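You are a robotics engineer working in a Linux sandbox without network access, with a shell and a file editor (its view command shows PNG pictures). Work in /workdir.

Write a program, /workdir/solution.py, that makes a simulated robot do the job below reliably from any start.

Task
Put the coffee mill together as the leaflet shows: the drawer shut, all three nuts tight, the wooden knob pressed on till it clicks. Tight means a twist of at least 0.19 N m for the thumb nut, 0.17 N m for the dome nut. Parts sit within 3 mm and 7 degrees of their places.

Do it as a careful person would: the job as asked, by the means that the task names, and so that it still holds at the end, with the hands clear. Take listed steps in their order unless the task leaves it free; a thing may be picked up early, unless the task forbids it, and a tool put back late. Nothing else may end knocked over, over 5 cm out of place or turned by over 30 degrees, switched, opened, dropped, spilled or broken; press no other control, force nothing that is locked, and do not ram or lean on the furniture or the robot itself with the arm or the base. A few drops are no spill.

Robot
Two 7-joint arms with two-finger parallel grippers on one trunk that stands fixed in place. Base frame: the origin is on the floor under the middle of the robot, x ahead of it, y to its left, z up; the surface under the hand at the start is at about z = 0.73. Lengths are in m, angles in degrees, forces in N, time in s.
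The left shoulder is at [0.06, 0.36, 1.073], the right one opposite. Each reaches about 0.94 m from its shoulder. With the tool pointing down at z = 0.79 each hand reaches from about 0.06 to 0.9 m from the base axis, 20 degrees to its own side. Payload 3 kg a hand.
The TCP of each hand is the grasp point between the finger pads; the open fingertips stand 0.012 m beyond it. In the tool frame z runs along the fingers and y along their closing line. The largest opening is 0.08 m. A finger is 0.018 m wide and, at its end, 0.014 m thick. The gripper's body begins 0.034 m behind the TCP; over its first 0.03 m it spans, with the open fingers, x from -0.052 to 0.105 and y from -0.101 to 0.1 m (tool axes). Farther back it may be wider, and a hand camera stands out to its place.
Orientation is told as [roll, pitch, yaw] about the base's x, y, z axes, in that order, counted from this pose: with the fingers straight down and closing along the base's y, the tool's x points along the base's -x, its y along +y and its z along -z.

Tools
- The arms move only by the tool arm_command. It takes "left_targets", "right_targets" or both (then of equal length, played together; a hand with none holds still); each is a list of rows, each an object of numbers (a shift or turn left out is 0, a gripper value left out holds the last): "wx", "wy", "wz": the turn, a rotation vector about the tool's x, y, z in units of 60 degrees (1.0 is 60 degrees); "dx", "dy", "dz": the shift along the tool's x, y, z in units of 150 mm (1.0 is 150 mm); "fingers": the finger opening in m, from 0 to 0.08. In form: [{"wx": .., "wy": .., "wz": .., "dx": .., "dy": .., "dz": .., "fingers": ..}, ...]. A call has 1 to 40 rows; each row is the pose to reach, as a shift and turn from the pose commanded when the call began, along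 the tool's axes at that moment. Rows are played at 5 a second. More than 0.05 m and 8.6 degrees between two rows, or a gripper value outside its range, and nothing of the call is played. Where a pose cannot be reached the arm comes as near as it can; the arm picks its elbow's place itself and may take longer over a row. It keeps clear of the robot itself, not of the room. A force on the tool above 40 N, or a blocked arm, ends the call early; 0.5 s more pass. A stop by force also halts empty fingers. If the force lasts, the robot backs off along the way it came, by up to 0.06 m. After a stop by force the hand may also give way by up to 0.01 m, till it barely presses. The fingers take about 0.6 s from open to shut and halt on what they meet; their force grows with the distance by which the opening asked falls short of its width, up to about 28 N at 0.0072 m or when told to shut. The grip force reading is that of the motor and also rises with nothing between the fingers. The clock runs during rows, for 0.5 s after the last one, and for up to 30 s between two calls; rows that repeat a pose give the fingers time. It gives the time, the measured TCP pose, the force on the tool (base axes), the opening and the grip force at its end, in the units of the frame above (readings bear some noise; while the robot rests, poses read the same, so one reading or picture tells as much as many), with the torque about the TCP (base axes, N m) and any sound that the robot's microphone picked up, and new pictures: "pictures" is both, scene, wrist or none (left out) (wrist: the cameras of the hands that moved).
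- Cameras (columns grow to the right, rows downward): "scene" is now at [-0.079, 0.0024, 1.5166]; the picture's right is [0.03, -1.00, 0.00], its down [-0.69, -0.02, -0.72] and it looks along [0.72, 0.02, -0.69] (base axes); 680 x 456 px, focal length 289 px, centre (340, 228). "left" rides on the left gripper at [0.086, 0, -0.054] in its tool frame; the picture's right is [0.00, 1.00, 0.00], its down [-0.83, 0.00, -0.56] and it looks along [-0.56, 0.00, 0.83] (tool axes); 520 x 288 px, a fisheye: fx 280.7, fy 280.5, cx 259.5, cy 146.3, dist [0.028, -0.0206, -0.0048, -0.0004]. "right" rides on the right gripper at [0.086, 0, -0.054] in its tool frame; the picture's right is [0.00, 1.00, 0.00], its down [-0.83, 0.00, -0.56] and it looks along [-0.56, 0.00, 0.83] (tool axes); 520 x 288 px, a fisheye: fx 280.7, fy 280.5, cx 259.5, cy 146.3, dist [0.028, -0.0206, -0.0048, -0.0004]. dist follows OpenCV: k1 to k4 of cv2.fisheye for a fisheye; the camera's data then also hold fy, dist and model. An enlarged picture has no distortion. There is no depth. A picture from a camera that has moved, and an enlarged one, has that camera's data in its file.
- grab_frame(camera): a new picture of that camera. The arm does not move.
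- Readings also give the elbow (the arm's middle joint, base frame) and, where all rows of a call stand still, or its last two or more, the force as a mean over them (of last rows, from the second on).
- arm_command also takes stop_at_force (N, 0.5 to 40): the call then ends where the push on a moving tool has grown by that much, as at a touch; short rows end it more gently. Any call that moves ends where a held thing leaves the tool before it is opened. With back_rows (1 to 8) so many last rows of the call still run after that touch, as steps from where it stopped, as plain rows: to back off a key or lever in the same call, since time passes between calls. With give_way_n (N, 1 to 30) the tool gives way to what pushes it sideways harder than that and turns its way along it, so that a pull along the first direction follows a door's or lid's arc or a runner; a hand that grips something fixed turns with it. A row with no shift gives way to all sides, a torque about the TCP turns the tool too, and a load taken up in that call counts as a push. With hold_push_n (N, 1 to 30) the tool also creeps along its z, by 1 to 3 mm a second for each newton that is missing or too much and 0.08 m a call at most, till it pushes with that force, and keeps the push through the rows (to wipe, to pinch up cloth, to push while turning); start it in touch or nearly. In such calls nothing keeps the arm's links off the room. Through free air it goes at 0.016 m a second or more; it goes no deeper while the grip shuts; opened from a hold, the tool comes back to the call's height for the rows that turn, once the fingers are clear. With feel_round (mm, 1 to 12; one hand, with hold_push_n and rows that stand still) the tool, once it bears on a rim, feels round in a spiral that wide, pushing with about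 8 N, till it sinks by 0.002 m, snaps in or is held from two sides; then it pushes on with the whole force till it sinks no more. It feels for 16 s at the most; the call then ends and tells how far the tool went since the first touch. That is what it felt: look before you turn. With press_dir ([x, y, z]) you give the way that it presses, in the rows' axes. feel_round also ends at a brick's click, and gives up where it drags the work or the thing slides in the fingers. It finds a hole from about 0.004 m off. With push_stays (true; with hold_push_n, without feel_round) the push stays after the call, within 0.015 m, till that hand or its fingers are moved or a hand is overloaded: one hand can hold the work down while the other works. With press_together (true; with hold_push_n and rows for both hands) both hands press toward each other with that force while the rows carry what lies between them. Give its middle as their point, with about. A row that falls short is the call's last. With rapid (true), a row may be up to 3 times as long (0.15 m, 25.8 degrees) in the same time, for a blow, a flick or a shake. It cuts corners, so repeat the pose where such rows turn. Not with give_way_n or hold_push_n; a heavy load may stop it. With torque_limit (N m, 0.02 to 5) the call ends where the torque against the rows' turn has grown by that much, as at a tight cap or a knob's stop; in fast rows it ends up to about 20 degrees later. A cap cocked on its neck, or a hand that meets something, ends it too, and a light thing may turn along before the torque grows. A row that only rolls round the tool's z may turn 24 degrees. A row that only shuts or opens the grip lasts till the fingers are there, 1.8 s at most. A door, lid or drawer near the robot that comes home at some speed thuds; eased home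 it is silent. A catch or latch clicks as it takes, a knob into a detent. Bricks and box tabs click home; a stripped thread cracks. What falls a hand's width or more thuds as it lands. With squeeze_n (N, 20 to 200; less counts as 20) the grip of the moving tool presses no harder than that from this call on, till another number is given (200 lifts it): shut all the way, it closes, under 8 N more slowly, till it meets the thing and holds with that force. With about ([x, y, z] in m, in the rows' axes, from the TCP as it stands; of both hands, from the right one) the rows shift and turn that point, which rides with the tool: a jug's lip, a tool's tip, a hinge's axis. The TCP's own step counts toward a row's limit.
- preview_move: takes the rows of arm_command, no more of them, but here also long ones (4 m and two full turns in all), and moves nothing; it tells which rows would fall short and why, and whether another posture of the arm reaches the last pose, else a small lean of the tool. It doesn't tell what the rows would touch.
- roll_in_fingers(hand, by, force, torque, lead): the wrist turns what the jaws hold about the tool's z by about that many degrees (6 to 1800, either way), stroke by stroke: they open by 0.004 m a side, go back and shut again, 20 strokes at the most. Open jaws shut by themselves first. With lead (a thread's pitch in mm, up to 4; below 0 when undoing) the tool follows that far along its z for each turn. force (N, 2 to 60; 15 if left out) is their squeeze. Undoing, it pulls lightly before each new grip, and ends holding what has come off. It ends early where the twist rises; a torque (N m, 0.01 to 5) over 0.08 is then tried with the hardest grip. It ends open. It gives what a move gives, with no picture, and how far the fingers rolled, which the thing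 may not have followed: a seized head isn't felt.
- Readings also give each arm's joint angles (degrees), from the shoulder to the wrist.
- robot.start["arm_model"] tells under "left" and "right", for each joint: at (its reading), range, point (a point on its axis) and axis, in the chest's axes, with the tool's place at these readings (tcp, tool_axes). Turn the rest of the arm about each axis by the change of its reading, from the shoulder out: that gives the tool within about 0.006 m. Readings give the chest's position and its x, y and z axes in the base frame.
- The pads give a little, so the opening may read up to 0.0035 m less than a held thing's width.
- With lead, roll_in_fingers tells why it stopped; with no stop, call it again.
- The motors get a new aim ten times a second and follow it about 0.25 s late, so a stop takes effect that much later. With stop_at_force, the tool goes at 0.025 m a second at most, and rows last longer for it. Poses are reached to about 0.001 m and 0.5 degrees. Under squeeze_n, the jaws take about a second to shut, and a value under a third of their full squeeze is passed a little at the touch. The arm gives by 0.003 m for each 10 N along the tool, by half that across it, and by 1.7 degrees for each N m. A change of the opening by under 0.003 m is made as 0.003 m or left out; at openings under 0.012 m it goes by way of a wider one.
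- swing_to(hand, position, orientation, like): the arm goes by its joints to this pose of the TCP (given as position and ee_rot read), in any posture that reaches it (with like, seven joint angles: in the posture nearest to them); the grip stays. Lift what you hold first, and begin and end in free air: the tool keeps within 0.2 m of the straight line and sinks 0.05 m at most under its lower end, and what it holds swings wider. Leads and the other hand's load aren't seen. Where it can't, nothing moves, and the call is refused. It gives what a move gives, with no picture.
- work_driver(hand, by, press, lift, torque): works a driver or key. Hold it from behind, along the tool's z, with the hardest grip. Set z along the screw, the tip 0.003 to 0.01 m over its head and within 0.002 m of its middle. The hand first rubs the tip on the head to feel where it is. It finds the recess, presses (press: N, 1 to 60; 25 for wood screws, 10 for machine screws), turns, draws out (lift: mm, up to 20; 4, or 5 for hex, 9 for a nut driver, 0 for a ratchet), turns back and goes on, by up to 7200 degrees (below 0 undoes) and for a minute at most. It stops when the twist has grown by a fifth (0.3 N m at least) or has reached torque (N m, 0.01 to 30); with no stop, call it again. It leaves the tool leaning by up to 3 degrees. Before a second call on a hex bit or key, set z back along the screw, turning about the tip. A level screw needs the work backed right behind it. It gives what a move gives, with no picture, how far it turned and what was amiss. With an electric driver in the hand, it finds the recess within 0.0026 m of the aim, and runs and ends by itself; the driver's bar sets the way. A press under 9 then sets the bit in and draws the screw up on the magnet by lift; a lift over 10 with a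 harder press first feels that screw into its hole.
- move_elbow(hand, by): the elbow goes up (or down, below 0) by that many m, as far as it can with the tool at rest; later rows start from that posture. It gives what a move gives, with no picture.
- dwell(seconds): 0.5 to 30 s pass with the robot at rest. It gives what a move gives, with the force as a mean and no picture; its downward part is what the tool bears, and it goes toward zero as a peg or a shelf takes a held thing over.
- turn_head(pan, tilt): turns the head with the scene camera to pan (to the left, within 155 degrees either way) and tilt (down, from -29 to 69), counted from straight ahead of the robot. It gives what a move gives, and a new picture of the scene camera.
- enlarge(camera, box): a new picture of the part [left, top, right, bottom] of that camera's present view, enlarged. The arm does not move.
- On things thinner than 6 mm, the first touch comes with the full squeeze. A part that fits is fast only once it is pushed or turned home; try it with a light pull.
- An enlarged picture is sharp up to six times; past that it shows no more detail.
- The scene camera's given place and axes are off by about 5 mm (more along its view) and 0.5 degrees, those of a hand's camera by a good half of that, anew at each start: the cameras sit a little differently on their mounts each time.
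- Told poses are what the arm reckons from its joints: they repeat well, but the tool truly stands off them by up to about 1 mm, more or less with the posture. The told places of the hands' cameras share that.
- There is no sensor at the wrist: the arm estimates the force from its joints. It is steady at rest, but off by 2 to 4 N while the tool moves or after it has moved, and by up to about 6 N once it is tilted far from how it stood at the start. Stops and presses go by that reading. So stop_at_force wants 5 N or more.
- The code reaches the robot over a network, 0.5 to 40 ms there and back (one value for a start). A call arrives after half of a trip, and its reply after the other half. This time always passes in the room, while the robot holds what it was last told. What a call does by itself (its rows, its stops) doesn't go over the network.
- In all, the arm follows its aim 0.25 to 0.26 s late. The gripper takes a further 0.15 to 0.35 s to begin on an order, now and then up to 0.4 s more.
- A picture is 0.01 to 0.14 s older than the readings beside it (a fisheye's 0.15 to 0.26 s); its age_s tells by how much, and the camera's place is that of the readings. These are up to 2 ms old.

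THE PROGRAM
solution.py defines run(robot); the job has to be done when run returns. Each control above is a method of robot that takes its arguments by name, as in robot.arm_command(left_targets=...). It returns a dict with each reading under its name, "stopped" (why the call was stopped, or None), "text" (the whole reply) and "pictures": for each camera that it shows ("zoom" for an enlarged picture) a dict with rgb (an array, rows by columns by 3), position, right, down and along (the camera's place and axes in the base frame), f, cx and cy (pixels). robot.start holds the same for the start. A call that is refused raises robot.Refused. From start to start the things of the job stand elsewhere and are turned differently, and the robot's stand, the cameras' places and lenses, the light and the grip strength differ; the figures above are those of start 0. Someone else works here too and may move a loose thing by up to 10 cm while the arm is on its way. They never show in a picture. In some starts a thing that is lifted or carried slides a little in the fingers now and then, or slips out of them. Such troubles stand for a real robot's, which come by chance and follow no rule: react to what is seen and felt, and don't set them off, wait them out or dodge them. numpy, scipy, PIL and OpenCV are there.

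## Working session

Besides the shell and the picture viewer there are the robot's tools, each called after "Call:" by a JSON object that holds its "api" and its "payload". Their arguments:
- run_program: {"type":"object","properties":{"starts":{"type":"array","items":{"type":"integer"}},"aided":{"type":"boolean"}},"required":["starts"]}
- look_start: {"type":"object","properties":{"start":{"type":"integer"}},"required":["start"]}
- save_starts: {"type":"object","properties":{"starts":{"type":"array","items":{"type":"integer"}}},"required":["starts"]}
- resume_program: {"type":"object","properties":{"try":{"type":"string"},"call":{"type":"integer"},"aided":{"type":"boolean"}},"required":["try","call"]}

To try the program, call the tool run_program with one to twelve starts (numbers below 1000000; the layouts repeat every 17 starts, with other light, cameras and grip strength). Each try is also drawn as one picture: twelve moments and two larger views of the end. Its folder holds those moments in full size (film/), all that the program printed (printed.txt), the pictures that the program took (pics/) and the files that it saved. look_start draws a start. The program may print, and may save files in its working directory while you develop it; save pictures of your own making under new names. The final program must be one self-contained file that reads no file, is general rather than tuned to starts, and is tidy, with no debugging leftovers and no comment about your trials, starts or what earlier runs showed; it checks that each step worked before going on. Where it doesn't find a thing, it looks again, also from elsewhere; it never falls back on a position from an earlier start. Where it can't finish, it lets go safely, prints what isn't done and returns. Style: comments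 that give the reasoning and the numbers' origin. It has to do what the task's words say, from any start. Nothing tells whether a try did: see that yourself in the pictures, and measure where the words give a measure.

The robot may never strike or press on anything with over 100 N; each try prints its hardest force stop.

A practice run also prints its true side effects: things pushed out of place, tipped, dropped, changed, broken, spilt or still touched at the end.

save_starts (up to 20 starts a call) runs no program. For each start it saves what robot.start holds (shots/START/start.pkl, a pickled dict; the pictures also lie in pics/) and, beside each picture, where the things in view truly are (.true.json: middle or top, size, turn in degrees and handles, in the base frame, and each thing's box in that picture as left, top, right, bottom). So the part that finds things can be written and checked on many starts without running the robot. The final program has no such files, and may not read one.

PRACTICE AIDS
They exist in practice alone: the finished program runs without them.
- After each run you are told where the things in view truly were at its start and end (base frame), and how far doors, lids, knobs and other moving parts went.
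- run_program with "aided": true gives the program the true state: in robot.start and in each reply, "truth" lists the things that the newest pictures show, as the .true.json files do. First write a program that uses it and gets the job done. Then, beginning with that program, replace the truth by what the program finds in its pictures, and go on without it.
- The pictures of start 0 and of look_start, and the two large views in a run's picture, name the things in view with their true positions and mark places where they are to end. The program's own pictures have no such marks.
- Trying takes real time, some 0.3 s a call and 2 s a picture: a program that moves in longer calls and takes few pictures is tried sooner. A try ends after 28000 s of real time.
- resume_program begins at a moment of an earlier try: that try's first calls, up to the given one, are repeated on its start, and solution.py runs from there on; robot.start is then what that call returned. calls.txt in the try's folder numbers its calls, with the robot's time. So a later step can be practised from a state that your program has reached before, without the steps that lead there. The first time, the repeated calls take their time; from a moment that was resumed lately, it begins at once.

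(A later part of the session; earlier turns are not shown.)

```bash
cd /workdir; cat dev/lg.sh; echo; cat dev/nuts.py; echo; cat dev/x15.py; echo; cat dev/dbg.py; ls runs | tail -12
```

```text
#!/bin/bash
# lg.sh RUN_START FROM_STEP FIRST LAST [WIDTH]: a compact piece of a log
sed -n "/^#$2 /,\$p" /workdir/runs/$1/printed.txt | grep -v '^ *$' | grep -v elbow | sed -e 's/ r\[-\?0.0, -\?0.0, / y/; s/ d\[[^]]*\]//; s/ stopped in row/ row/; s/(\(left\|right\) hand)//' | awk '{k=$2 substr($3,1,5)} $1 ~ /^fit/ && k==p {next} {p=k; print}' | sed -n "$3,$4p" | cut -c1-${5:-190}

import sys,re
for run in sys.argv[1:]:
    txt=open(f'/workdir/runs/{run}/printed.txt').read()
    for k in (7,8,13):
        m=re.search(rf'^#{k} .*?(?=^#{k+1} |\Z)',txt,re.S|re.M)
        if not m: continue
        out=[]; cz=None
        for l in m.group().split('\n'):
            if 'Trying again' in l: out.append('RETRY')
            f=re.match(r'  fit\[\d+\] (\w+) \(([-\d.]+),([-\d.]+),([-\d.]+)',l)
            if f and f.group(1)=='case': cz=float(f.group(4))
            if f and f.group(1) in('thumb','dome') and float(f.group(4))>800 and l.count(',')<8: out.append(f"{float(f.group(4))-(820 if k<13 else 896.5):.1f}")
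            if 'lowered' in l: out.append(f"[cz{cz-730:.1f} low{float(l.split(':')[1].split()[0]):.1f}]")
            if l.startswith('  roll'): out.append('R' if 'None' in l else 'T'+l.split()[1].split('.')[0])
            g=re.search(r'gauge .* gap 3.*nut (-?\d+) z ([\d.]+) case ([-\d.]+)',l)
            if g and out and out[-1][0] in 'RT' and out[-1]!='RETRY': out[-1]+=f'({g.group(1)})' if out[-1][0]=='T' else ''
        g=re.findall(r'case ([-\d.]+)',' '.join(x for x in m.group().split('\n') if 'gauge' in x))
        print(run[4:],k,f'cz{cz-730:.1f}',re.sub(r'(R )+R',lambda m:f"R*{m.group().count('R')}",' '.join(out)),'case',g[:1],g[-1:])

def run(robot):
    KEEP[0]=0; play(Job(robot))


# ---- development helpers (not part of the final program)
import pickle, os, time
SHAPES={'mill case':CASE,'mill drawer':DRAWER,'ring burr':RING_BURR,'cone burr':CONE_BURR,'copper hopper':HOPPER,'brass bush':BUSH,'setting ring':SETTING_RING,'steel collar':COLLAR,'crank':CRANK,'thumb nut':THUMB_NUT,'dome nut':DOME_NUT,'wooden knob':KNOB}
def true_pose(t):
    sh=SHAPES[t['name']]; P=upright([0,0,0],t['yaw']+90); m=P.at(sh.middle)
    return upright([t['centre'][0]-m[0],t['centre'][1]-m[1],t['foot_top_z'][0]],t['yaw']+90)
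def truth(link,name,k=0):
    L=[t for t in link.readings.get('truth',[]) if t['name']==name]
    return L[k] if len(L)>k else None
def tsay(link,*names):
    for t in link.readings.get('truth',[]):
        if t['name'] in names: print('   T',t['name'],t['centre'],'yaw',t['yaw']+90,'tilt',t['tilt'],t['foot_top_z'])
def ps(p): return f"({p.p[0]*1000:.2f},{p.p[1]*1000:.2f},{p.p[2]*1000:.2f} r{np.round(Rotation.from_matrix(p.R).as_euler('xyz',degrees=True),2).tolist()})"
def say(h,tag='',goal=None):
    r=h.link.readings
    e='' if goal is None else f" err {np.round((h.pose.p-goal.p)*1000,2).tolist()} {np.round(turn_vector(h.pose.R@goal.R.T),2).tolist()}"
    print(f"{tag} {h.side[0]} t{r['clock']:.0f} {ps(h.pose)}{e} F{h.read('contact_force')} T{h.read('ft_torque')} gap {h.gap} {h.read('grasp_force')}", (r['stopped'] or '')[:130])
def extra(h):
    t=h.link.readings['text'].split('\n')
    print('   |',' | '.join(x for x in t if not x.startswith(('left','right','chest','head','clock','truth')))[:600])
_n=[0]
def draw(v,items,tag=''):
    im=(255*(v.rgb/255.)**0.7).astype(np.uint8).copy()
    for sh,po in items:
        _,px,n=v.outline(sh,po)
        for p in px: cv2.circle(im,tuple(np.round(p*16).astype(int)),14,(0,255,255),-1,cv2.LINE_AA,4)
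    _n[0]+=1
    cv2.imwrite(f'v{_n[0]:03d}_{tag}.jpg',im[::-1,::-1,::-1])
def shot(link,cam,box=None,tag=''):
    r=link.call('enlarge',camera=cam,box=box)['pictures']['zoom'] if box else link.robot.grab_frame(camera=cam)['pictures'][cam]
    _n[0]+=1; im=(255*(r['rgb']/255.)**0.7).astype(np.uint8)
    cv2.imwrite(f'v{_n[0]:03d}_{tag}.jpg',im[:,:,::-1] if cam=='scene' else im[::-1,::-1,::-1])
NAMES={id(v):k.split()[-1] if k.split()[-1] not in('burr','nut','ring') else k.split()[0] for k,v in SHAPES.items()}
TRUE={'case':'mill case','drawer':'mill drawer','hopper':'copper hopper'}
_fit=fit_shape; VERB=[1]; KEEP=[1]; LAST=[]
def fit_shape(views,shape,pose,spread,reach,mount_spread=(0,)*6):
    f=_fit(views,shape,pose,spread,reach,mount_spread); LAST.append((f,views[-1],shape)); del LAST[:-5]
    if VERB[0] and not isinstance(views[0],Plan) and not (shape is SQUARE and abs(wrap(pose.yaw,10))<1e-6):
        nm=NAMES.get(id(shape),'?')
        d=(f.pose.p-pose.p)*1000
        print(f"  fit[{_n[0]+1}] {nm} {ps(f.pose)} d{np.round(d,2).tolist()} sup{np.round(f.support,2).tolist()}"+(f" mount {ps(f.mount)}" if any(mount_spread) else ''))
        if KEEP[0]: pickle.dump((nm,pk(f.pose),pk(f.mount),[(v.rgb,pk(v.camera),v.f,v.centre,[(NAMES.get(id(a)),pk(b)) for a,b in v.screens]) for v in views]),open(f'f{_n[0]+1:03d}_{nm}.pkl','wb'))
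        v=views[-1]; c=v.camera; v.camera=c@f.mount; draw(v,[(shape,f.pose)],nm); v.camera=c
    return f
_go=Hand.go
def go(self,*a,**k):
    r=_go(self,*a,**k)
    if not r or 'hold_push_n' in k: say(self,'  STOP')
    return r
Hand.go=go
def from_truth(job):
    seen={}
    for p in job.bench.parts:
        nm=TRUE.get(p.name,p.name); k=seen.get(nm,0); seen[nm]=k+1
        t=truth(job.link,nm,k)
        if t: p.pose=true_pose(t); p.lost=False
def pk(p): return None if p is None else (p.p,p.R)
def upk(t): return None if t is None else Pose(*t)
def save_state(job,tag):
    P=job.bench.parts
    st=dict(parts=[(pk(p.place),p.held,p.base is not None,p.done) for p in P],more=[(p.lost,pk(p.goal)) for p in P],hands=[(pk(h.eye),pk(h.aim),P.index(h.part) if h.part else None,pk(h.held),h.lens,pk(h.told_eye),h.grip and (P.index(h.part) if h.part else None,pk(h.grip.pose))) for h in job.hands],calls=CALLS[0],site=pk(job.bench.site))
    pickle.dump(st,open(f'state_{tag}.pkl','wb')); print('== state',tag,'call',CALLS[0],'t',job.link.readings['clock'],f'cpu {time.process_time():.0f}')
CALLS=[0]; _call=Link.call
def call(self,name,**k):
    CALLS[0]+=1; return _call(self,name,**k)
Link.call=call
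def load_state(robot,cls,path):
    st=pickle.load(open(path,'rb')); CALLS[0]=st['calls']
    robot.start=dict(robot.start); pics={}
    for s,h in zip(('left','right'),st['hands']): pics[s]=h[4]
    robot.start['pictures']=pics
    job=cls(robot)
    for p,(a,b,c,d) in zip(job.bench.parts,st['parts']): p.place,p.held,p.base,p.done=upk(a),b,job.bench.case if c else None,d
    job.bench.site=upk(st['site'])
    for k,p in enumerate(job.bench.parts):
        p.lost,p.goal=(st['more'][k][0],upk(st['more'][k][1])) if 'more' in st else (p.place is None,p.place if p.base else None)
    for h,(e,a,l,s,_,te,g) in zip(job.hands,st['hands']):
        h.told_eye,h.eye,h.aim,h.held=upk(te),upk(e),upk(a),upk(s); h.part=None if l is None else job.bench.parts[l]
        if h.part: h.grip=Grip(h,h.part.holds[0],upk(g[1]) if isinstance(g,tuple) else h.held.inverse())
    return job

_inh=Handler.check_load
def check_load(self,h):
    was=h.held; v0=VERB[0]; VERB[0]=0; LAST.clear(); r=None
    try:
        r=_inh(self,h); return r
    finally:
        VERB[0]=v0; f,v,sh=max(LAST,key=lambda r:r[0].support[0]+0.05*(r is LAST[0]))
        print(f'  load[{_n[0]+1}]',h.part.name,'seen d',np.round((f.pose.p-was.p)*1000,2).tolist(),np.round(turn_vector(f.pose.R@was.R.T),2).tolist(),np.round([r[0].support[0] for r in LAST],2).tolist(),f'across {v.across(sh,f.pose,was)*1000:.2f}','SLID' if h.held is not was else '','' if r else 'UNSURE','gap',h.gap)
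        if h.held is not was: SUM.append(f'<slid {h.part.name}>')
        draw(v,[(sh,f.pose)],'held')
Handler.check_load=check_load
def attempt(f):
    import traceback
    try: f()
    except Exception: print(traceback.format_exc()[-700:])
_re=Hand.raise_elbow
def raise_elbow(self):
    e=self.read('elbow'); t=self.link.readings['clock']; _re(self)
    if self.link.readings['clock']!=t: print('  elbow',self.side,np.round(e,2).tolist(),'->',np.round(self.read('elbow'),2).tolist(),f"{self.link.readings['clock']-t:.1f}s")
Hand.raise_elbow=raise_elbow

TRUTH={}
def call(self,name,**k):
    CALLS[0]+=1; r=_call(self,name,**k)
    if name=='roll_in_fingers': print('  roll',r.get('fingers rolled'),r['stopped'])
    for nm in {t['name'] for t in r.get('truth',[])}: TRUTH[nm]=[t for t in r['truth'] if t['name']==nm]
    for key in r:
        if not key.startswith(('left','right','chest','head','clock','truth','text','pictures','stopped','fingers rolled','strokes','arm_model','stops so far')) and r[key]: print(f"  KEY t{r.get('clock')} call {CALLS[0]}",key,str(r[key])[:200])
    return r
Link.call=call
def tshort(*names):
    for n in names or TRUTH:
        for t in TRUTH.get(n,[]):
            if n in SHAPES: print('   T',n,t['centre'],'yaw',t['yaw']+90,'tilt',t['tilt'],t['foot_top_z'])
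_lower=Handler.lower
def lower(self,hand,*way):
    r=_lower(self,hand,*way); print(f'  lowered {hand.part.name}: {(hand.load.p[2]-way[-1].p[2])*1000:.2f} above, F',hand.read('contact_force'))
    if not r: SUM.append(f'<caught {hand.part.name}>')
    return r
Handler.lower=lower
_take=Handler.take
def take(self,part,grip,**k):
    print(f"  take {part.name} {grip.hand.side} t{self.link.readings['clock']:.0f}",ps(part.pose@grip.pose)); _take(self,part,grip,**k); print('  taken gap',grip.hand.gap,grip.hand.read('grasp_force'))
Handler.take=take
_survey=Handler.survey
def survey(self,near=None):
    r=_survey(self,near); row=[]
    for p in self.bench.parts:
        T=TRUTH.get(TRUE.get(p.name,p.name))
        if p.lost: row.append(p.name+' MISSING')
        elif T and not p.base and not p.held:
            e=min(flat(true_pose(t).p-p.pose.p) for t in T)*1000
            if e>4 or p.pose.tilt>5: row.append(f'{p.name} {e:.0f} tilt {p.pose.tilt:.0f}')
    print(f"  survey t{self.link.readings['clock']:.0f}",row)
    for h in r:
        for pl in r[h]: _n[0]+=1; cv2.imwrite(f'v{_n[0]:03d}_plan.jpg',pl.rgb[...,::-1])
    return r
Handler.survey=survey
_travel=Bench.travel
def travel(self,hand,goal,*a,**k):
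    try: _travel(self,hand,goal,*a,**k)
    except Astray: say(hand,'  LOST'); raise
    except Trouble: say(hand,'  MISS',goal); print('   joints',hand.read('joint angles'),hand.link.readings['text'][:200].replace('\n',' ')); raise
Bench.travel=travel
_recover=Job.recover
def recover(self,trouble):
    print(f"  RECOVER t{self.link.readings['clock']:.0f} call {CALLS[0]}"); shot(self.link,'scene',[200,130,500,330],'recover')
    SUM.append(f'[{trouble}]')
    if isinstance(trouble,Astray): tshort(TRUE.get(trouble.part.name,trouble.part.name))
    _recover(self,trouble)
Job.recover=recover
SUM=[]
def play(J,first=0,last=99):
    r=_play(J,first,last)
    if r and last>15: J.withdraw()
    shot(J.link,'scene',[250,150,430,300],'end'); tshort()
    print(' '*3000); print('SUMMARY',r,' '.join(SUM))
def _play(J,first=0,last=99):
    import traceback
    for k,(name,part,*step) in enumerate(J.steps()):
        if first<=k<=last:
            print(f'#{k} {name}'); SUM.append(f"#{k}:{J.link.readings['clock']:.0f}")
            try: J.attempt(*step)
            except Exception as e: print(traceback.format_exc()[-900:]); SUM.append(repr(e)); shot(J.link,'scene',[200,130,500,330],'fail'); return False
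            if part: part.done=True; tshort(TRUE.get(part.name,part.name),*(['mill case'] if part.base else []))
            save_state(J,str(k))
    return True
_sd=Fitter.screw_down
def screw_down(self,hand,nut,foot,yaw,gauge):
    def g():
        v0=VERB[0]; VERB[0]=0
        try: r=gauge()
        finally: VERB[0]=v0
        T=min(TRUTH.get(nut.name,[]),key=lambda t:flat(np.array(t['centre'])-foot),default=None); C=TRUTH.get('mill case')
        print(f"  gauge {r:.2f} yaw {hand.pose.yaw:.0f} gap {hand.gap*1000:.1f} Tz {hand.read('ft_torque')[2]}",*([f"nut {T['yaw']:.0f} z {T['foot_top_z'][0]} case {C[0]['yaw']+90:.1f}"] if T and C else []),f"sup {LAST[-1][0].support[0]:.2f}" if nut is not self.bench.dome_nut else f"{self.right.read('mean force')}"+(f" crank {TRUTH['crank'][0]['yaw']+90} tilt {TRUTH['crank'][0]['tilt']} {TRUTH['cone burr'][0]['tilt']}" if TRUTH else ''))
        return r
    return _sd(self,hand,nut,foot,yaw,g)
Fitter.screw_down=screw_down
REC=[0]; _look=Hand.look
def look(self,*a,**k):
    v=_look(self,*a,**k)
    if REC[0]: pickle.dump((cv2.imencode('.png',v.rgb)[1],pk(v.camera),v.f,v.centre,[(NAMES.get(id(a)),pk(b)) for a,b in v.screens],self.gap,pk(self.pose)),open(f'r{CALLS[0]:04d}.pkl','wb'))
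    return v
Hand.look=look
046_start15
046_start5
046_start6
046_start8
047_start17
047_start18
047_start22
047_start23
047_start27
047_start31
047_start33
047_start8
```

```bash
cd /workdir; cat src/30_view.py; cat dev/x20.py; cat dev/off.py
```

```text
# ------------------------------------------------------------------ pictures

def told_camera(picture):
    u, _, v = np.linalg.svd(np.column_stack([picture[key] for key in ("right", "down", "along")]))
    return Pose(picture["position"], u @ v)


class View:
    """An enlarged (so undistorted) picture with its camera's pose.

    screens: (shape, pose) of things that may stand in front of what is sought.
    """

    def __init__(self, picture, camera, screens=()):
        self.rgb, self.camera = picture["rgb"], camera
        self.f, self.centre = picture["f"], np.array([picture["cx"], picture["cy"]])
        self.screens = list(screens)
        # Logarithms make edges as strong in shade as in light. Steel mirrors the table
        # and differs from it more in hue than in brightness, so hue counts double.
        r, g, b = cv2.split(np.log(self.rgb.astype(np.float32) + 12))
        self.tones = cv2.merge([(r + g + b) / 3, 2 * (r - g), 1.2 * (b - g)])
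        self.maps = {}
        # Grain differs from camera to camera; this much blur brings its slopes down to 0.012.
        slopes = np.diff(cv2.GaussianBlur(self.tones, (0, 0), 1)[::4, ::2], axis=1)
        self.least_blur = float(np.clip(np.median(np.linalg.norm(slopes, axis=2)) / 0.012, 1, 3))

    def project(self, points):
        seen = self.camera.local(points)
        return self.centre + self.f * seen[..., :2] / seen[..., 2:] - 0.5

    def ground(self, pixels, z):
        """Where the rays through these pixels meet the level z."""
        rays = (np.asarray(pixels, float) + 0.5 - self.centre) / self.f
        rays = np.concatenate([rays, np.ones_like(rays[..., :1])], axis=-1) @ self.camera.R.T
        return self.camera.p + rays * ((z - self.camera.p[2]) / rays[..., 2:])

    def scale(self, point):
        """Pixels to the metre at a point."""
        return self.f / self.camera.local(point)[2]

    def across(self, shape, pose, other):
        """How far two poses of a shape differ across the line of sight; along it, one view is 3 mm off at times."""
        points = pose.at(shape.hull)
        pixels = self.project(points) - self.project(other.at(shape.hull))
        return float(np.max(np.linalg.norm(pixels, axis=1) * self.camera.local(points)[:, 2]) / self.f)

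    def holds(self, pixels, border=3):
        return np.all((pixels > border) & (pixels < np.array(self.rgb.shape[1::-1]) - 1 - border), axis=-1)

    def sample(self, pixels, blur):
        """The blurred tones at a table of pixels."""
        left, top = np.maximum(pixels.min(axis=(0, 1)) - 3 * blur, 0).astype(int)
        right, bottom = (pixels.max(axis=(0, 1)) + 3 * blur + 2).astype(int)
        smooth = cv2.GaussianBlur(self.tones[top:bottom, left:right], (0, 0), blur)
        return cv2.remap(smooth, (pixels - (left, top)).astype(np.float32), None, cv2.INTER_LINEAR,
                         borderMode=cv2.BORDER_REPLICATE)

    def outline(self, shape, pose, thin=1.0):
        """The shape's edges that show here: points in its frame, their pixels and normals."""
        eye = pose.local(self.camera.p)
        points, tangents = shape.edges(eye, thin)
        shown = self.holds(self.project(pose.at(points)))
        shown[shown] = ~shape.hides(points[shown], eye)
        for other, place in self.screens:
            if other is not shape:
                shown[shown] = ~other.hides(place.local(pose.at(points[shown])), place.local(self.camera.p))
        points, tangents = points[shown], tangents[shown]
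        pixels = self.project(pose.at(points))
        way = unit(self.project(pose.at(points + 0.1 * MM * tangents)) - pixels)
        return points, pixels, np.c_[-way[:, 1], way[:, 0]]

    def find_edges(self, pixels, normals, reach, blur):
        """The likeliest edge along each normal: its offset in pixels and its strength."""
        blur = max(blur, self.least_blur)
        steps = np.arange(-np.ceil(reach) - 2, np.ceil(reach) + 3)
        lines = pixels[:, None] + steps[:, None] * normals[:, None]
        aside = 1.5 * blur * np.c_[normals[:, 1], -normals[:, 0]][:, None]
        profile = sum(np.split(self.sample(np.vstack([lines - aside, lines, lines + aside]), blur), 3)) / 3
        slope = np.linalg.norm(profile[:, 2:] - profile[:, :-2], axis=2) * blur
        left, mid, right = slope[:, :-2], slope[:, 1:-1], slope[:, 2:]
        steps = steps[2:-2]
        merit = np.sqrt(mid) * (mid >= left) * (mid > right) * np.exp(-(steps / reach) ** 2)
        rows, best = np.arange(len(pixels)), merit.argmax(axis=1)
        left, mid, right = left[rows, best], mid[rows, best], right[rows, best]
        between = 0.5 * (right - left) / np.maximum(2 * mid - left - right, 1e-6)
        return steps[best] + np.clip(between, -0.5, 0.5), mid * (merit[rows, best] > 0)

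    def edge_maps(self, slack):
        """For 8 directions of its normal: how surely (0 to 255) an edge runs within `slack` pixels."""
        slack = int(max(1, round(slack)))
        if slack not in self.maps:
            blur = self.least_blur + slack / 4
            smooth = cv2.GaussianBlur(self.tones, (0, 0), blur)
            dx, dy = (cv2.Sobel(smooth, cv2.CV_32F, k, 1 - k, scale=blur / 4) for k in (1, 0))
            slopes = [np.linalg.norm(dx * float(np.cos(a)) + dy * float(np.sin(a)), axis=2)
                      for a in np.arange(8) * np.pi / 8]
            disc = cv2.getStructuringElement(cv2.MORPH_ELLIPSE, (2 * slack + 1,) * 2)
            # An edge is steep across and level along; 0.08 is that of steel on the table.
            maps = [np.clip((slopes[k] - 1.5 * slopes[k - 4]) / 0.08, 0, 1) for k in range(8)]
            self.maps = {slack: np.stack([cv2.dilate(np.uint8(255 * np.sqrt(m)), disc) for m in maps])}
        return self.maps[slack]

    def match(self, shape, pose, shifts, slack):
        """How well the shape's outline lies on edges (0 to 1), for each of these shifts of it."""
        points, _, normals = self.outline(shape, pose, thin=max(1.0, shape.radius / MM / shape.spacing / 12))
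        if len(points) < 12:
            return np.zeros(len(shifts))
        maps = self.edge_maps(slack * self.scale(pose.at(shape.middle)))
        ways = np.round(np.arctan2(normals[:, 1], normals[:, 0]) * 8 / np.pi).astype(int) % 8
        pixels = np.round(self.project(pose.at(points) + shifts[:, None])).astype(int)
        seen = self.holds(pixels, 0)
        pixels[~seen] = 0
        return (maps[ways, pixels[..., 1], pixels[..., 0]] * seen).mean(axis=1) / 255

    def settle(self, shape, pose, within):
        """The pose, shifted level by up to so many mm, at which the shape lies best on edges."""
        steps = np.arange(-within, within + 0.1) * MM
        shifts = grid(steps, steps, [0])
        return pose.shifted(shifts[self.match(shape, pose, shifts, 0.7 * MM).argmax()])
def run(robot):
    KEEP[0]=0; REC[0]=1
    J=load_state(robot,Job,'/workdir/runs/040_start3/state_12.pkl' if robot.start['clock']<1400 else '/workdir/runs/040_start12/state_12.pkl')
    B=J.bench; r=J.right; l=J.left; crank=B.crank
    def ring(tag,part,point,level,yaws,radius):
        for yaw in yaws:
            J.sights(r,B.case,[stance([*point[:2],level],yaw)],WIDE); J.sight(r,part,focus=(point,radius))
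        print('RING',tag,'ends at call',CALLS[0]); tshort('crank','cone burr','mill case','dome nut')
    tip=J.on_spindle(SPINDLE_TIP)
    ring('tip',B.cone_burr,tip-15*MM*UP,tip[2]+0.04,(-70,-20,30,80,130,170),0.025)
    _w=Fitter.wrench
    def wrench(self,hand,gauge):
        start=hand.aim; r=_w(self,hand,gauge)
        if r:
            for k in range(2):
                hand.set_fingers(NUT_OPENING,4); hand.go(start,rest=3); print('  extra',k); _w(self,hand,lambda:gauge()*0)
        return r
    Fitter.wrench=wrench
    attempt(J.fit_dome_nut); B.dome_nut.done=True
    save_state(J,'13')
    pin=J.on_pin(ARM_TOP)
    ring('pin',crank,pin,J.seat(0,0,CRANK_SEAT+PIN_TOP+32).p[2],[crank.pose.yaw+y for y in (180,150,120,90,60,30,0,-30)],0.028)
    attempt(J.fit_knob); tshort()
# offline: the modules and helpers with a fake robot
import sys,glob,pickle,types
exec(''.join(open(f).read() for f in sorted(glob.glob('/workdir/src/[0-9]*.py')))+open('/workdir/dev/dbg.py').read())
import json
def fake(start):
    r=types.SimpleNamespace(); r.start=pickle.load(open(f'/workdir/shots/{start}/start.pkl','rb'))
    T={}
    for f in glob.glob(f'/workdir/shots/{start}/pics/*.true.json')+glob.glob(f'/workdir/shots/{start}/*.true.json'):
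        d=json.load(open(f)); d=d if isinstance(d,list) else d.get('things',d)
        for t in d: T[(t['name'],tuple(t['centre']))]=t
    r.start['truth']=list(T.values()); return r
def state(run,k):
    st=pickle.load(open(f'/workdir/runs/{run}/state_{k}.pkl','rb')); B=Bench()
    for i,(p,(a,b,c,d)) in enumerate(zip(B.parts,st['parts'])):
        p.place,p.held,p.base,p.done=upk(a),b,B.case if c else None,d; p.lost=a is None
        if 'more' in st: p.lost,p.goal=st['more'][i][0],upk(st['more'][i][1])
    return st,B
def pic(run,n,st,side=1,screens=()):
    f=f'/workdir/runs/{run}/pics/{n:03d}_zoom.json'; j=json.load(open(f)); j['rgb']=cv2.imread(f[:-4]+'png')[...,::-1].copy()
    return View(j,told_camera(j)@upk(st['hands'][side][5]).inverse()@upk(st['hands'][side][0]),screens)
def show(rows,name='sheet',cols=4,size=400):
    ims=[]
    for v,items,tag in rows:
        im=(255*(v.rgb/255.)**0.7).astype(np.uint8).copy()
        for sh,po in items:
            _,px,n=v.outline(sh,po)
            for p in px: cv2.circle(im,tuple(np.round(p*16).astype(int)),12,(0,255,255),-1,cv2.LINE_AA,4)
        im=cv2.resize(im[::-1,::-1,::-1].copy(),(size,size),interpolation=cv2.INTER_AREA); cv2.putText(im,tag,(4,14),0,0.45,(0,255,255),1); ims.append(im)
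    while len(ims)%cols: ims.append(0*ims[0])
    cv2.imwrite(f'/workdir/pics/{name}.png',np.vstack([np.hstack(ims[i:i+cols]) for i in range(0,len(ims),cols)]))
BYNAME={v:[sh for sh in SHAPES.values() if NAMES[id(sh)]==v][0] for v in set(NAMES.values())}
def rec(run,n):
    png,cam,f,c,scr,gap,hp=pickle.load(open(f'/workdir/runs/{run}/r{n:04d}.pkl','rb'))
    v=View({'rgb':cv2.imdecode(png,1),'f':f,'cx':c[0],'cy':c[1]},upk(cam),[(BYNAME[a],upk(b)) for a,b in scr if a]+[(gripper_shape(gap),upk(hp))]); v.hand=upk(hp); v.n=n
    return v
def recs(run): return sorted(int(os.path.basename(f)[1:5]) for f in glob.glob(f'/workdir/runs/{run}/r[0-9]*.pkl'))
```

```bash
cd /workdir; sed -i 's/out=\[\]; cz=None/out=[]; cz=730/' dev/nuts.py; python3 dev/nuts.py 047_start17 047_start18 047_start22 047_start23 047_start27 047_start31 047_start33 047_start8 | cut -c1-330; for s in 17 18 22 23 27 31 33 8; do tail -1 runs/047_start$s/printed.txt | cut -c1-500; done
```

```text
start17 7 cz-0.9 [cz-0.6 low0.1] 5.4 4.6 3.4 2.6 1.9 0.3 R*6 T36(-67)(-74) R T31(-74)(-75) R*5 T36(-82)(-83) 0.1 case ['0.0'] ['-2.0']
start17 8 cz-0.8 [cz-0.3 low0.0] 6.0 5.3 4.5 3.4 2.4 1.3 1.2 0.9 R*5 T43(102)(96) T37(96)(94) R*2 T16(92)(89) -0.3 case ['-2.0'] ['-5.0']
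start17 13 cz-1.0 [cz-0.7 low-0.4] 4.5 4.5 4.4 3.8 3.1 1.9 1.1 0.7 R*8 T43(-165)(159) -0.6 0.2 case ['-5.0'] ['-5.0']
start18 7 cz-0.9 [cz-1.2 low0.3] 5.5 4.4 3.8 2.4 1.5 1.1 0.5 R*6 T18(-43)(-52) T2(-52)(-53) T1(-53)(-55) 0.1 case ['-1.0'] ['-1.0']
start18 8 cz-1.0 [cz-0.8 low0.4] 5.8 5.8 4.9 3.6 3.2 2.3 1.0 0.6 0.9 1.8 1.4 1.3 3.9 RETRY RETRY RETRY RETRY RETRY RETRY RETRY case [] []
start22 7 cz-0.8 [cz-0.9 low0.7] 5.7 4.4 3.6 2.5 1.1 1.5 0.7 R*5 T61(-81)(-89) R T47(-90)(-92) 0.3 case ['0.0'] ['-2.0']
start22 8 cz-0.7 [cz-0.8 low0.5] 6.0 6.1 5.5 5.2 3.8 3.0 2.0 2.0 2.0 2.3 2.8 2.1 2.6 2.2 RETRY -0.1 R*2 T16(77)(76) R*2 T16(75)(74) T16(74)(71) 0.3 case ['-3.0'] ['-6.0']
start22 13 cz-1.1 [cz-1.0 low-0.1] 4.4 4.4 4.7 3.7 3.0 2.3 1.3 1.0 0.8 R*8 T28(-158)(-172) -0.7 -0.1 case ['-6.0'] ['-6.0']
start23 7 cz0.4 [cz0.0 low-0.0] 5.6 5.1 4.0 3.0 2.2 R*11 T16(-65)(-77) 0.4 case ['-1.0'] ['-3.0']
start23 8 cz-0.4 [cz-0.4 low-0.1] 6.2 5.1 4.0 3.1 1.9 1.6 1.5 R*6 T15(95)(80) T15(80)(74) 0.5 case ['-3.0'] ['-8.0']
start23 13 cz-0.4 [cz-0.6 low-0.4] 4.6 4.6 4.6 3.9 3.1 2.4 1.3 R*12 T45(-145)(-146) -0.6 0.4 case ['-8.0'] ['-12.0']
start27 7 cz-0.3 [cz-0.6 low0.7] 5.9 4.8 3.8 2.6 1.4 1.1 1.1 R*16 0.3 case ['0.0'] ['-4.0']
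start27 8 cz-0.9 [cz-0.8 low0.3] 5.8 5.6 4.3 3.6 2.7 1.5 1.0 0.8 R*6 T36(75)(69) 0.3 case ['-5.0'] ['-7.0']
start27 13 cz-1.0 [cz-1.0 low-0.4] 4.5 4.6 4.4 3.2 2.9 2.2 1.7 1.0 1.0 0.7 R*4 T43(157)(125) T18(126)(96) T12(98)(85) -0.4 0.0 case ['-7.0'] ['-7.0']
start31 7 cz-1.1 [cz-0.2 low0.6] 6.3 4.9 4.1 3.1 2.1 1.3 R*5 T42(-44)(-72) RETRY 0.0 R T2(-73)(-74) R T2(-75)(-77) T31(-77)(-88) 0.6 case ['0.0'] ['-28.0']
start31 8 cz-1.0 [cz-0.5 low0.5] 6.1 4.8 3.9 2.8 1.7 0.9 R*4 T41(91)(79) T41(79)(78) T41(77)(76) -0.3 case ['-28.0'] ['-29.0']
start31 13 cz-1.0 [cz0.0 low0.4] [cz-0.8 low-0.3] 5.1 5.1 4.8 4.3 3.4 2.6 2.2 1.8 0.7 R T47(-150)(165) T18(166)(137) -0.2 0.2 case ['-29.0'] ['-29.0']
start33 7 cz-0.0 [cz-0.5 low0.7] 6.6 5.1 4.0 3.2 2.0 1.8 R*7 T61(-53)(-71) 1.0 case ['0.0'] ['-2.0']
start33 8 cz-0.4 [cz-0.1 low0.2] 6.1 5.3 4.4 3.4 2.6 1.4 R*5 T2(130)(105) 0.1 case ['-3.0'] ['-7.0']
start33 13 cz-0.9 [cz0.0 low0.5] [cz-0.5 low1.4] 5.0 3.4 5.2 4.4 3.6 2.7 1.9 1.5 1.0 R*4 T12(-174)(156) 0.3 0.1 case ['-7.0'] ['-7.0']
start8 7 cz-1.0 [cz-0.7 low-0.2] 5.8 4.8 3.7 2.5 1.6 0.6 R*9 T17(-89)(-96) R*3 T15(-99)(-100) T15(-100)(-101) R 0.2 case ['0.0'] ['-1.0']
start8 8 cz-0.7 [cz-1.0 low0.8] 5.9 5.0 4.1 2.9 2.1 1.3 R*8 T31(88)(82) R*7 -0.2 case ['-1.0'] ['-6.0']
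start8 13 cz-0.7 [cz0.0 low0.6] [cz-0.6 low-0.3] 4.5 4.5 4.4 3.7 3.0 2.2 1.5 1.1 R*8 T22(-157)(-163) -0.5 -0.1 case ['-6.0'] ['-6.0']
SUMMARY True #0:0 #1:100 #2:163 #3:219 #4:272 #5:317 #6:363 #7:432 #8:919 #9:1309 #10:1368 #11:1423 #12:1476 #13:1534 #14:1845 #15:1964
SUMMARY False #0:0 #1:107 #2:171 <slid drawer> #3:229 #4:284 #5:331 #6:385 #7:450 #8:778 [the thumb nut was not where it should be] [the case was not where it should be] [a hand did not get where it was sent] [a hand did not get where it was sent] [a hand did not get where it was sent] [a hand did not get where it was sent] [a hand did not get where it was sent] Trouble('a hand did not get where it was sent')
SUMMARY True #0:0 #1:108 #2:172 <slid drawer> #3:227 #4:279 #5:328 #6:378 #7:453 #8:738 [the thumb nut does not take its thread] #9:1222 #10:1281 #11:1334 [the steel collar was not where it should be] #12:1430 #13:1488 #14:1797 #15:1914
SUMMARY False #0:0 [the drawer was not where it should be] #1:179 #2:244 #3:301 #4:355 #5:405 #6:457 #7:527 #8:819 #9:1111 <caught brass bush> <caught brass bush> <caught brass bush> #10:1189 [the setting ring was not where it should be] #11:1302 #12:1358 #13:1446 #14:1803 [the wooden knob was not where it should be] [the wooden knob was not where it should be] [the wooden knob was not where it should be] [the wooden knob was not where it should be] [the wooden knob was not where it should be] [
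SUMMARY True #0:0 #1:112 #2:181 #3:235 #4:288 #5:331 #6:381 #7:451 #8:900 #9:1202 #10:1258 #11:1314 #12:1367 #13:1424 #14:1779 [the crank was not where it should be] [the wooden knob was not where it should be] #15:1928
SUMMARY True #0:0 #1:100 #2:168 [the case was not where it should be] #3:272 #4:325 #5:381 #6:432 [the hopper was not where it should be] #7:575 [the case was not where it should be] #8:993 #9:1296 #10:1357 #11:1415 #12:1470 #13:1529 #14:1853 #15:1963
SUMMARY True #0:0 #1:110 [the drawer was not where it should be] #2:204 #3:260 #4:313 #5:353 #6:406 #7:472 #8:722 #9:972 #10:1023 #11:1075 #12:1124 #13:1187 #14:1505 #15:1615
SUMMARY True #0:0 #1:109 #2:174 #3:232 #4:287 #5:336 #6:381 #7:453 #8:934 #9:1390 <caught brass bush> <caught brass bush> #10:1465 #11:1516 #12:1565 #13:1630 #14:1978 #15:2097
```

```bash
cd /workdir; dev/lg.sh 047_start27 14 1 70 170
```

```text
#14 pressing the knob on
  fit[184] case (649.58,32.41,728.94 y-6.77]) sup[0.97, 0.78]
  fit[186] crank (651.19,31.16,887.52 r[0.57, 0.56, -8.37]) sup[0.64, 0.66]
  take wooden knob right t1788 (756.70,-247.19,760.00 y24.2])
  fit[188] knob (757.76,-247.25,729.75 y-0.0]) sup[0.73, 0.84]
  taken gap 0.0257 43.1
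  fit[191] case (649.71,32.66,728.85 y-6.81]) sup[0.93]
  load[192] wooden knob seen d [-0.31, -0.23, 0.66] [-0.46, -1.8, -0.06] [0.65, 0.66, 0.89, 0.66, 0.62] across 0.62   gap 0.0257
  STOP r t1820 (638.30,-60.60,941.50 r[0.2, 0.1, 81.3]) F[1.4, -1.6, -0.7] T[0.23, 0.11, -0.07] gap 0.0257 42.6 row 4 : the force on the tool changed by as much as was as
  lowered wooden knob: -0.88 above, F [2.5, -0.9, 2.6]
  STOP r t1832 (638.20,-60.60,926.10 r[0.1, -0.1, 81.3]) F[1.0, -3.0, 6.0] T[0.08, 0.12, 0.05] gap 0.0257 43.2 
  KEY t1833.9 call 918 heard snap
  STOP r t1834 (638.20,-61.40,924.70 r[0.2, -0.1, 81.3]) F[-0.5, -3.9, 7.7] T[0.26, 0.22, 0.02] gap 0.0257 43.0 
  fit[193] case (649.48,32.34,728.86 y-6.81]) sup[0.93, 0.8]
  fit[195] crank (651.14,34.37,888.15 r[1.7, 0.45, -8.1]) sup[0.62, 0.6]
  fit[196] crank (650.24,33.23,887.10 r[0.27, 3.47, -7.2]) sup[0.87, 0.39, 0.91, 0.79]
Trying again: the crank was not where it should be.
  RECOVER t1851 call 930
   T crank [0.645, -0.015, 0.901] yaw -8.0 tilt 1 [0.886, 0.915]
  survey t1880 []
  fit[202] case (649.64,32.10,729.97 y-6.81]) sup[0.84, 0.8]
  fit[204] crank (650.80,33.27,887.99 r[1.19, 1.95, -7.03]) sup[0.53, 0.67]
  fit[206] knob (638.57,-61.51,894.81 y0.0]) sup[0.73]
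  fit[207] case (649.29,32.28,729.55 y-6.71]) sup[0.94, 0.8]
  fit[209] knob (638.79,-61.29,894.82 y0.1]) sup[0.74, 0.59]
Trying again: the wooden knob was not where it should be.
  RECOVER t1905 call 975
   T wooden knob [0.639, -0.062, 0.915] yaw 70.0 tilt 1 [0.894, 0.935]
  fit[211] case (649.14,32.16,729.46 y-6.75]) sup[0.82, 0.79]
  fit[213] knob (638.78,-61.59,894.48 y0.06]) sup[0.89, 0.82]
  fit[214] case (649.69,32.35,729.40 y-6.82]) sup[0.92, 0.89]
  fit[216] crank (650.90,30.91,887.38 r[0.11, 1.39, -7.57]) sup[0.56, 0.62]
  fit[218] knob (638.57,-61.45,895.14 y-0.0]) sup[0.73]
   T wooden knob [0.639, -0.062, 0.915] yaw 70.0 tilt 1 [0.894, 0.935]
   T mill case [0.65, 0.032, 0.78] yaw -7.0 tilt 0 [0.73, 0.831]
== state 14 call 995 t 1928.5 cpu 157
#15 checking that the drawer is still shut
  fit[219] case (651.78,31.47,729.52 y-7.02]) sup[0.85, 0.91, 0.74]
  fit[221] drawer (586.21,39.02,740.23 y-7.0]) sup[0.73, 0.69, 0.72]
== state 15 call 1008 t 1946.4 cpu 159
   T copper hopper [0.651, 0.031, 0.838] yaw 218.0 tilt 0 [0.815, 0.862]
   T wooden knob [0.639, -0.062, 0.915] yaw 70.0 tilt 1 [0.894, 0.935]
   T setting ring [0.651, 0.031, 0.875] yaw -29.0 tilt 2 [0.87, 0.879]
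   T mill case [0.65, 0.032, 0.78] yaw -7.0 tilt 0 [0.73, 0.831]
   T ring burr [0.651, 0.032, 0.811] yaw -4.0 tilt 0 [0.799, 0.823]
   T cone burr [0.651, 0.031, 0.85] yaw -14.0 tilt 1 [0.793, 0.908]
   T mill drawer [0.629, 0.034, 0.763] yaw -7.0 tilt 0 [0.74, 0.786]
   T steel collar [0.651, 0.03, 0.884] yaw 2.0 tilt 1 [0.878, 0.889]
   T dome nut [0.651, 0.03, 0.908] yaw 176.0 tilt 1 [0.896, 0.92]
   T crank [0.645, -0.015, 0.901] yaw -8.0 tilt 1 [0.886, 0.915]
   T brass bush [0.651, 0.031, 0.864] yaw 33.0 tilt 2 [0.857, 0.871]
   T thumb nut [0.694, -0.024, 0.831] yaw 159.0 tilt 0 [0.82, 0.842]
   T thumb nut [0.607, 0.087, 0.831] yaw -35.0 tilt 0 [0.82, 0.842]
SUMMARY True #0:0 #1:112 #2:181 #3:235 #4:288 #5:331 #6:381 #7:451 #8:900 #9:1202 #10:1258 #11:1314 #12:1367 #13:1424 #14:1779 [the crank was not where it should be] [the
```

```bash
cd /workdir; for s in 17 22 31 33 8; do echo == $s; sed -n '/^#14 /,/^#15/p' runs/047_start$s/printed.txt | grep -v '^ *$' | grep -v elbow | tail -9 | cut -c1-150; done
```

```text
== 17
  fit[194] case (652.63,93.92,728.88 r[0.0, 0.0, -4.87]) d[0.81, -1.02, -0.04] sup[0.65, 0.85]
  fit[195] case (652.64,93.91,728.88 r[0.0, 0.0, -4.86]) d[-0.18, -0.03, -0.04] sup[0.65, 0.86]
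  fit[196] crank (652.80,94.05,887.04 r[0.38, 0.49, -2.66]) d[-1.84, 0.14, -0.34] sup[0.75, 0.87]
  fit[197] crank (652.59,93.14,886.12 r[-0.68, 0.5, -2.51]) d[-0.21, -0.92, -0.91] sup[0.74, 0.78, 0.65, 0.7]
  fit[198] knob (647.61,0.33,896.51 r[0.0, 0.0, 0.0]) d[-1.01, -0.59, 0.99] sup[0.85]
   T wooden knob [0.648, 0.001, 0.916] yaw 21.0 tilt 1 [0.896, 0.936]
   T mill case [0.652, 0.093, 0.78] yaw -5.0 tilt 0 [0.73, 0.831]
== state 14 call 1065 t 1964.3 cpu 152
#15 checking that the drawer is still shut
== 22
  fit[216] case (646.58,58.01,728.92 r[0.0, 0.0, -6.19]) d[0.73, 0.21, -0.05] sup[0.96, 0.9]
  fit[217] case (646.58,58.01,728.92 r[0.0, 0.0, -6.19]) d[-0.27, 0.2, -0.06] sup[0.96, 0.91]
  fit[218] crank (646.51,57.78,887.77 r[0.58, 0.86, -3.99]) d[-0.07, -2.23, 0.35] sup[0.83, 0.76]
  fit[219] crank (645.93,57.08,887.35 r[-0.04, 2.58, -3.57]) d[-0.58, -0.7, -0.42] sup[0.89, 0.74, 0.85, 0.82]
  fit[220] knob (639.61,-35.85,896.08 r[0.0, 0.0, -0.0]) d[-0.95, -0.69, 0.36] sup[0.85]
   T wooden knob [0.64, -0.035, 0.916] yaw 84.0 tilt 1 [0.895, 0.936]
   T mill case [0.647, 0.058, 0.78] yaw -6.0 tilt 0 [0.73, 0.831]
== state 14 call 1002 t 1913.6 cpu 151
#15 checking that the drawer is still shut
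== 31
  fit[228] case (635.95,24.80,729.05 r[0.0, 0.0, -28.41]) d[0.02, 0.86, 0.02] sup[0.99, 0.95]
  fit[229] case (635.95,24.80,729.05 r[0.0, 0.0, -28.41]) d[0.02, -0.13, 0.02] sup[0.99, 0.95]
  fit[230] crank (636.17,24.90,888.31 r[0.49, 0.16, -27.86]) d[-1.78, 0.1, 0.76] sup[0.78, 0.8]
  fit[231] crank (636.16,24.28,887.74 r[-0.23, 0.55, -28.21]) d[-0.01, -0.61, -0.57] sup[0.71, 0.76, 0.75, 0.56]
  fit[232] knob (591.79,-57.35,897.56 r[0.0, 0.0, -0.0]) d[-0.77, -0.2, 1.16] sup[0.88]
   T wooden knob [0.592, -0.057, 0.917] yaw 46.0 tilt 0 [0.897, 0.937]
   T mill case [0.636, 0.024, 0.78] yaw -29.0 tilt 0 [0.73, 0.831]
== state 14 call 1125 t 1963.0 cpu 155
#15 checking that the drawer is still shut
== 33
  fit[202] case (649.94,60.53,729.03 r[0.0, 0.0, -6.83]) d[-0.13, 0.16, -0.1] sup[0.95, 0.92]
  fit[203] case (649.94,60.53,729.03 r[0.0, 0.0, -6.83]) d[-0.13, 0.16, -0.1] sup[0.95, 0.92]
  fit[204] crank (649.70,59.50,887.89 r[1.05, 0.1, -5.26]) d[-0.24, -1.02, 0.36] sup[0.75, 0.87]
  fit[205] crank (649.83,58.87,887.03 r[0.16, -0.55, -5.35]) d[0.13, -0.64, -0.86] sup[0.62, 0.87, 0.66, 0.71]
  fit[206] knob (640.54,-33.90,895.71 r[0.0, 0.0, -0.0]) d[-0.58, -0.75, 0.64] sup[0.74]
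   T wooden knob [0.641, -0.032, 0.915] yaw 35.0 tilt 1 [0.895, 0.935]
   T mill case [0.649, 0.061, 0.78] yaw -7.0 tilt 0 [0.73, 0.831]
== state 14 call 876 t 1614.7 cpu 132
#15 checking that the drawer is still shut
== 8
  fit[196] case (651.78,63.20,729.14 r[0.0, 0.0, -5.75]) d[0.29, 0.17, -0.06] sup[0.91, 0.84]
  fit[197] case (651.78,63.20,729.14 r[0.0, 0.0, -5.75]) d[0.29, 0.16, -0.06] sup[0.91, 0.85]
  fit[198] crank (651.66,62.96,887.42 r[0.8, 0.22, -3.92]) d[-2.12, -0.24, -0.23] sup[0.65, 0.76]
  fit[199] crank (651.36,62.78,887.05 r[0.25, -1.03, -3.47]) d[-0.3, -0.18, -0.37] sup[0.67, 0.85, 0.52, 0.74]
  fit[200] knob (644.52,-30.17,896.03 r[0.0, 0.0, -0.0]) d[-1.09, -0.68, 1.09] sup[0.83]
   T wooden knob [0.645, -0.03, 0.916] yaw 31.0 tilt 1 [0.895, 0.936]
   T mill case [0.652, 0.063, 0.78] yaw -6.0 tilt 0 [0.73, 0.831]
== state 14 call 1082 t 2097.0 cpu 158
#15 checking that the drawer is still shut
```

```bash
cd /workdir; grep -h -B12 "  LOST" runs/0[2-4]*_start*/printed.txt >/dev/null; for f in runs/0[2-4]*_start*/printed.txt; do awk -v f=$(basename $(dirname $f)) '/^  take /{t=$0} /^  LOST/{print f, substr(t,1,75), "|", substr($0,1,48)}' $f; done | sed 's/ r\[.*|/ |/' | cut -c1-150; ls runs | grep -c start
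```

```text
030_start0   take setting ring right t1312 (693.08,-292.94,743.50 |   LOST r t1350 (663.50,103.10,935.40 r[-0.3, 0.2
033_start0   take setting ring right t1119 (693.65,-293.00,743.50 |   LOST r t1257 (631.70,-123.00,832.80 r[-0.3, 0.
033_start12   take setting ring right t1270 (635.99,-182.38,743.50 |   LOST r t1294 (640.60,-86.80,823.60 r[0.0, -0.1
040_start12   take hopper left t386 (807.83,235.19,780.00 |   LOST l t413 (792.20,218.20,822.30 r[13.5, 26.5
044_start7   take steel collar right t1128 (658.01,-216.39,743.50 |   LOST r t1152 (657.30,-217.10,760.70 r[-0.1, 0.
044_start9   take hopper left t463 (650.27,219.82,780.00 |   LOST l t486 (651.10,220.20,825.00 r[-0.2, 36.0
046_start8   take dome nut right t459 (852.61,-344.34,745.68 |   LOST r t491 (853.10,-344.40,783.30 r[-0.1, -15
046_start8   take dome nut right t505 (850.83,-344.71,745.68 |   LOST r t540 (850.70,-345.10,781.10 r[0.0, -14.
047_start23   take setting ring right t1196 (735.34,-316.42,743.50 |   LOST r t1223 (678.20,-86.40,817.30 r[0.1, 0.4,
047_start23   take wooden knob right t1811 (758.94,-243.05,760.00 |   LOST r t1840 (652.00,-60.50,944.60 r[0.0, 0.0,
105
```

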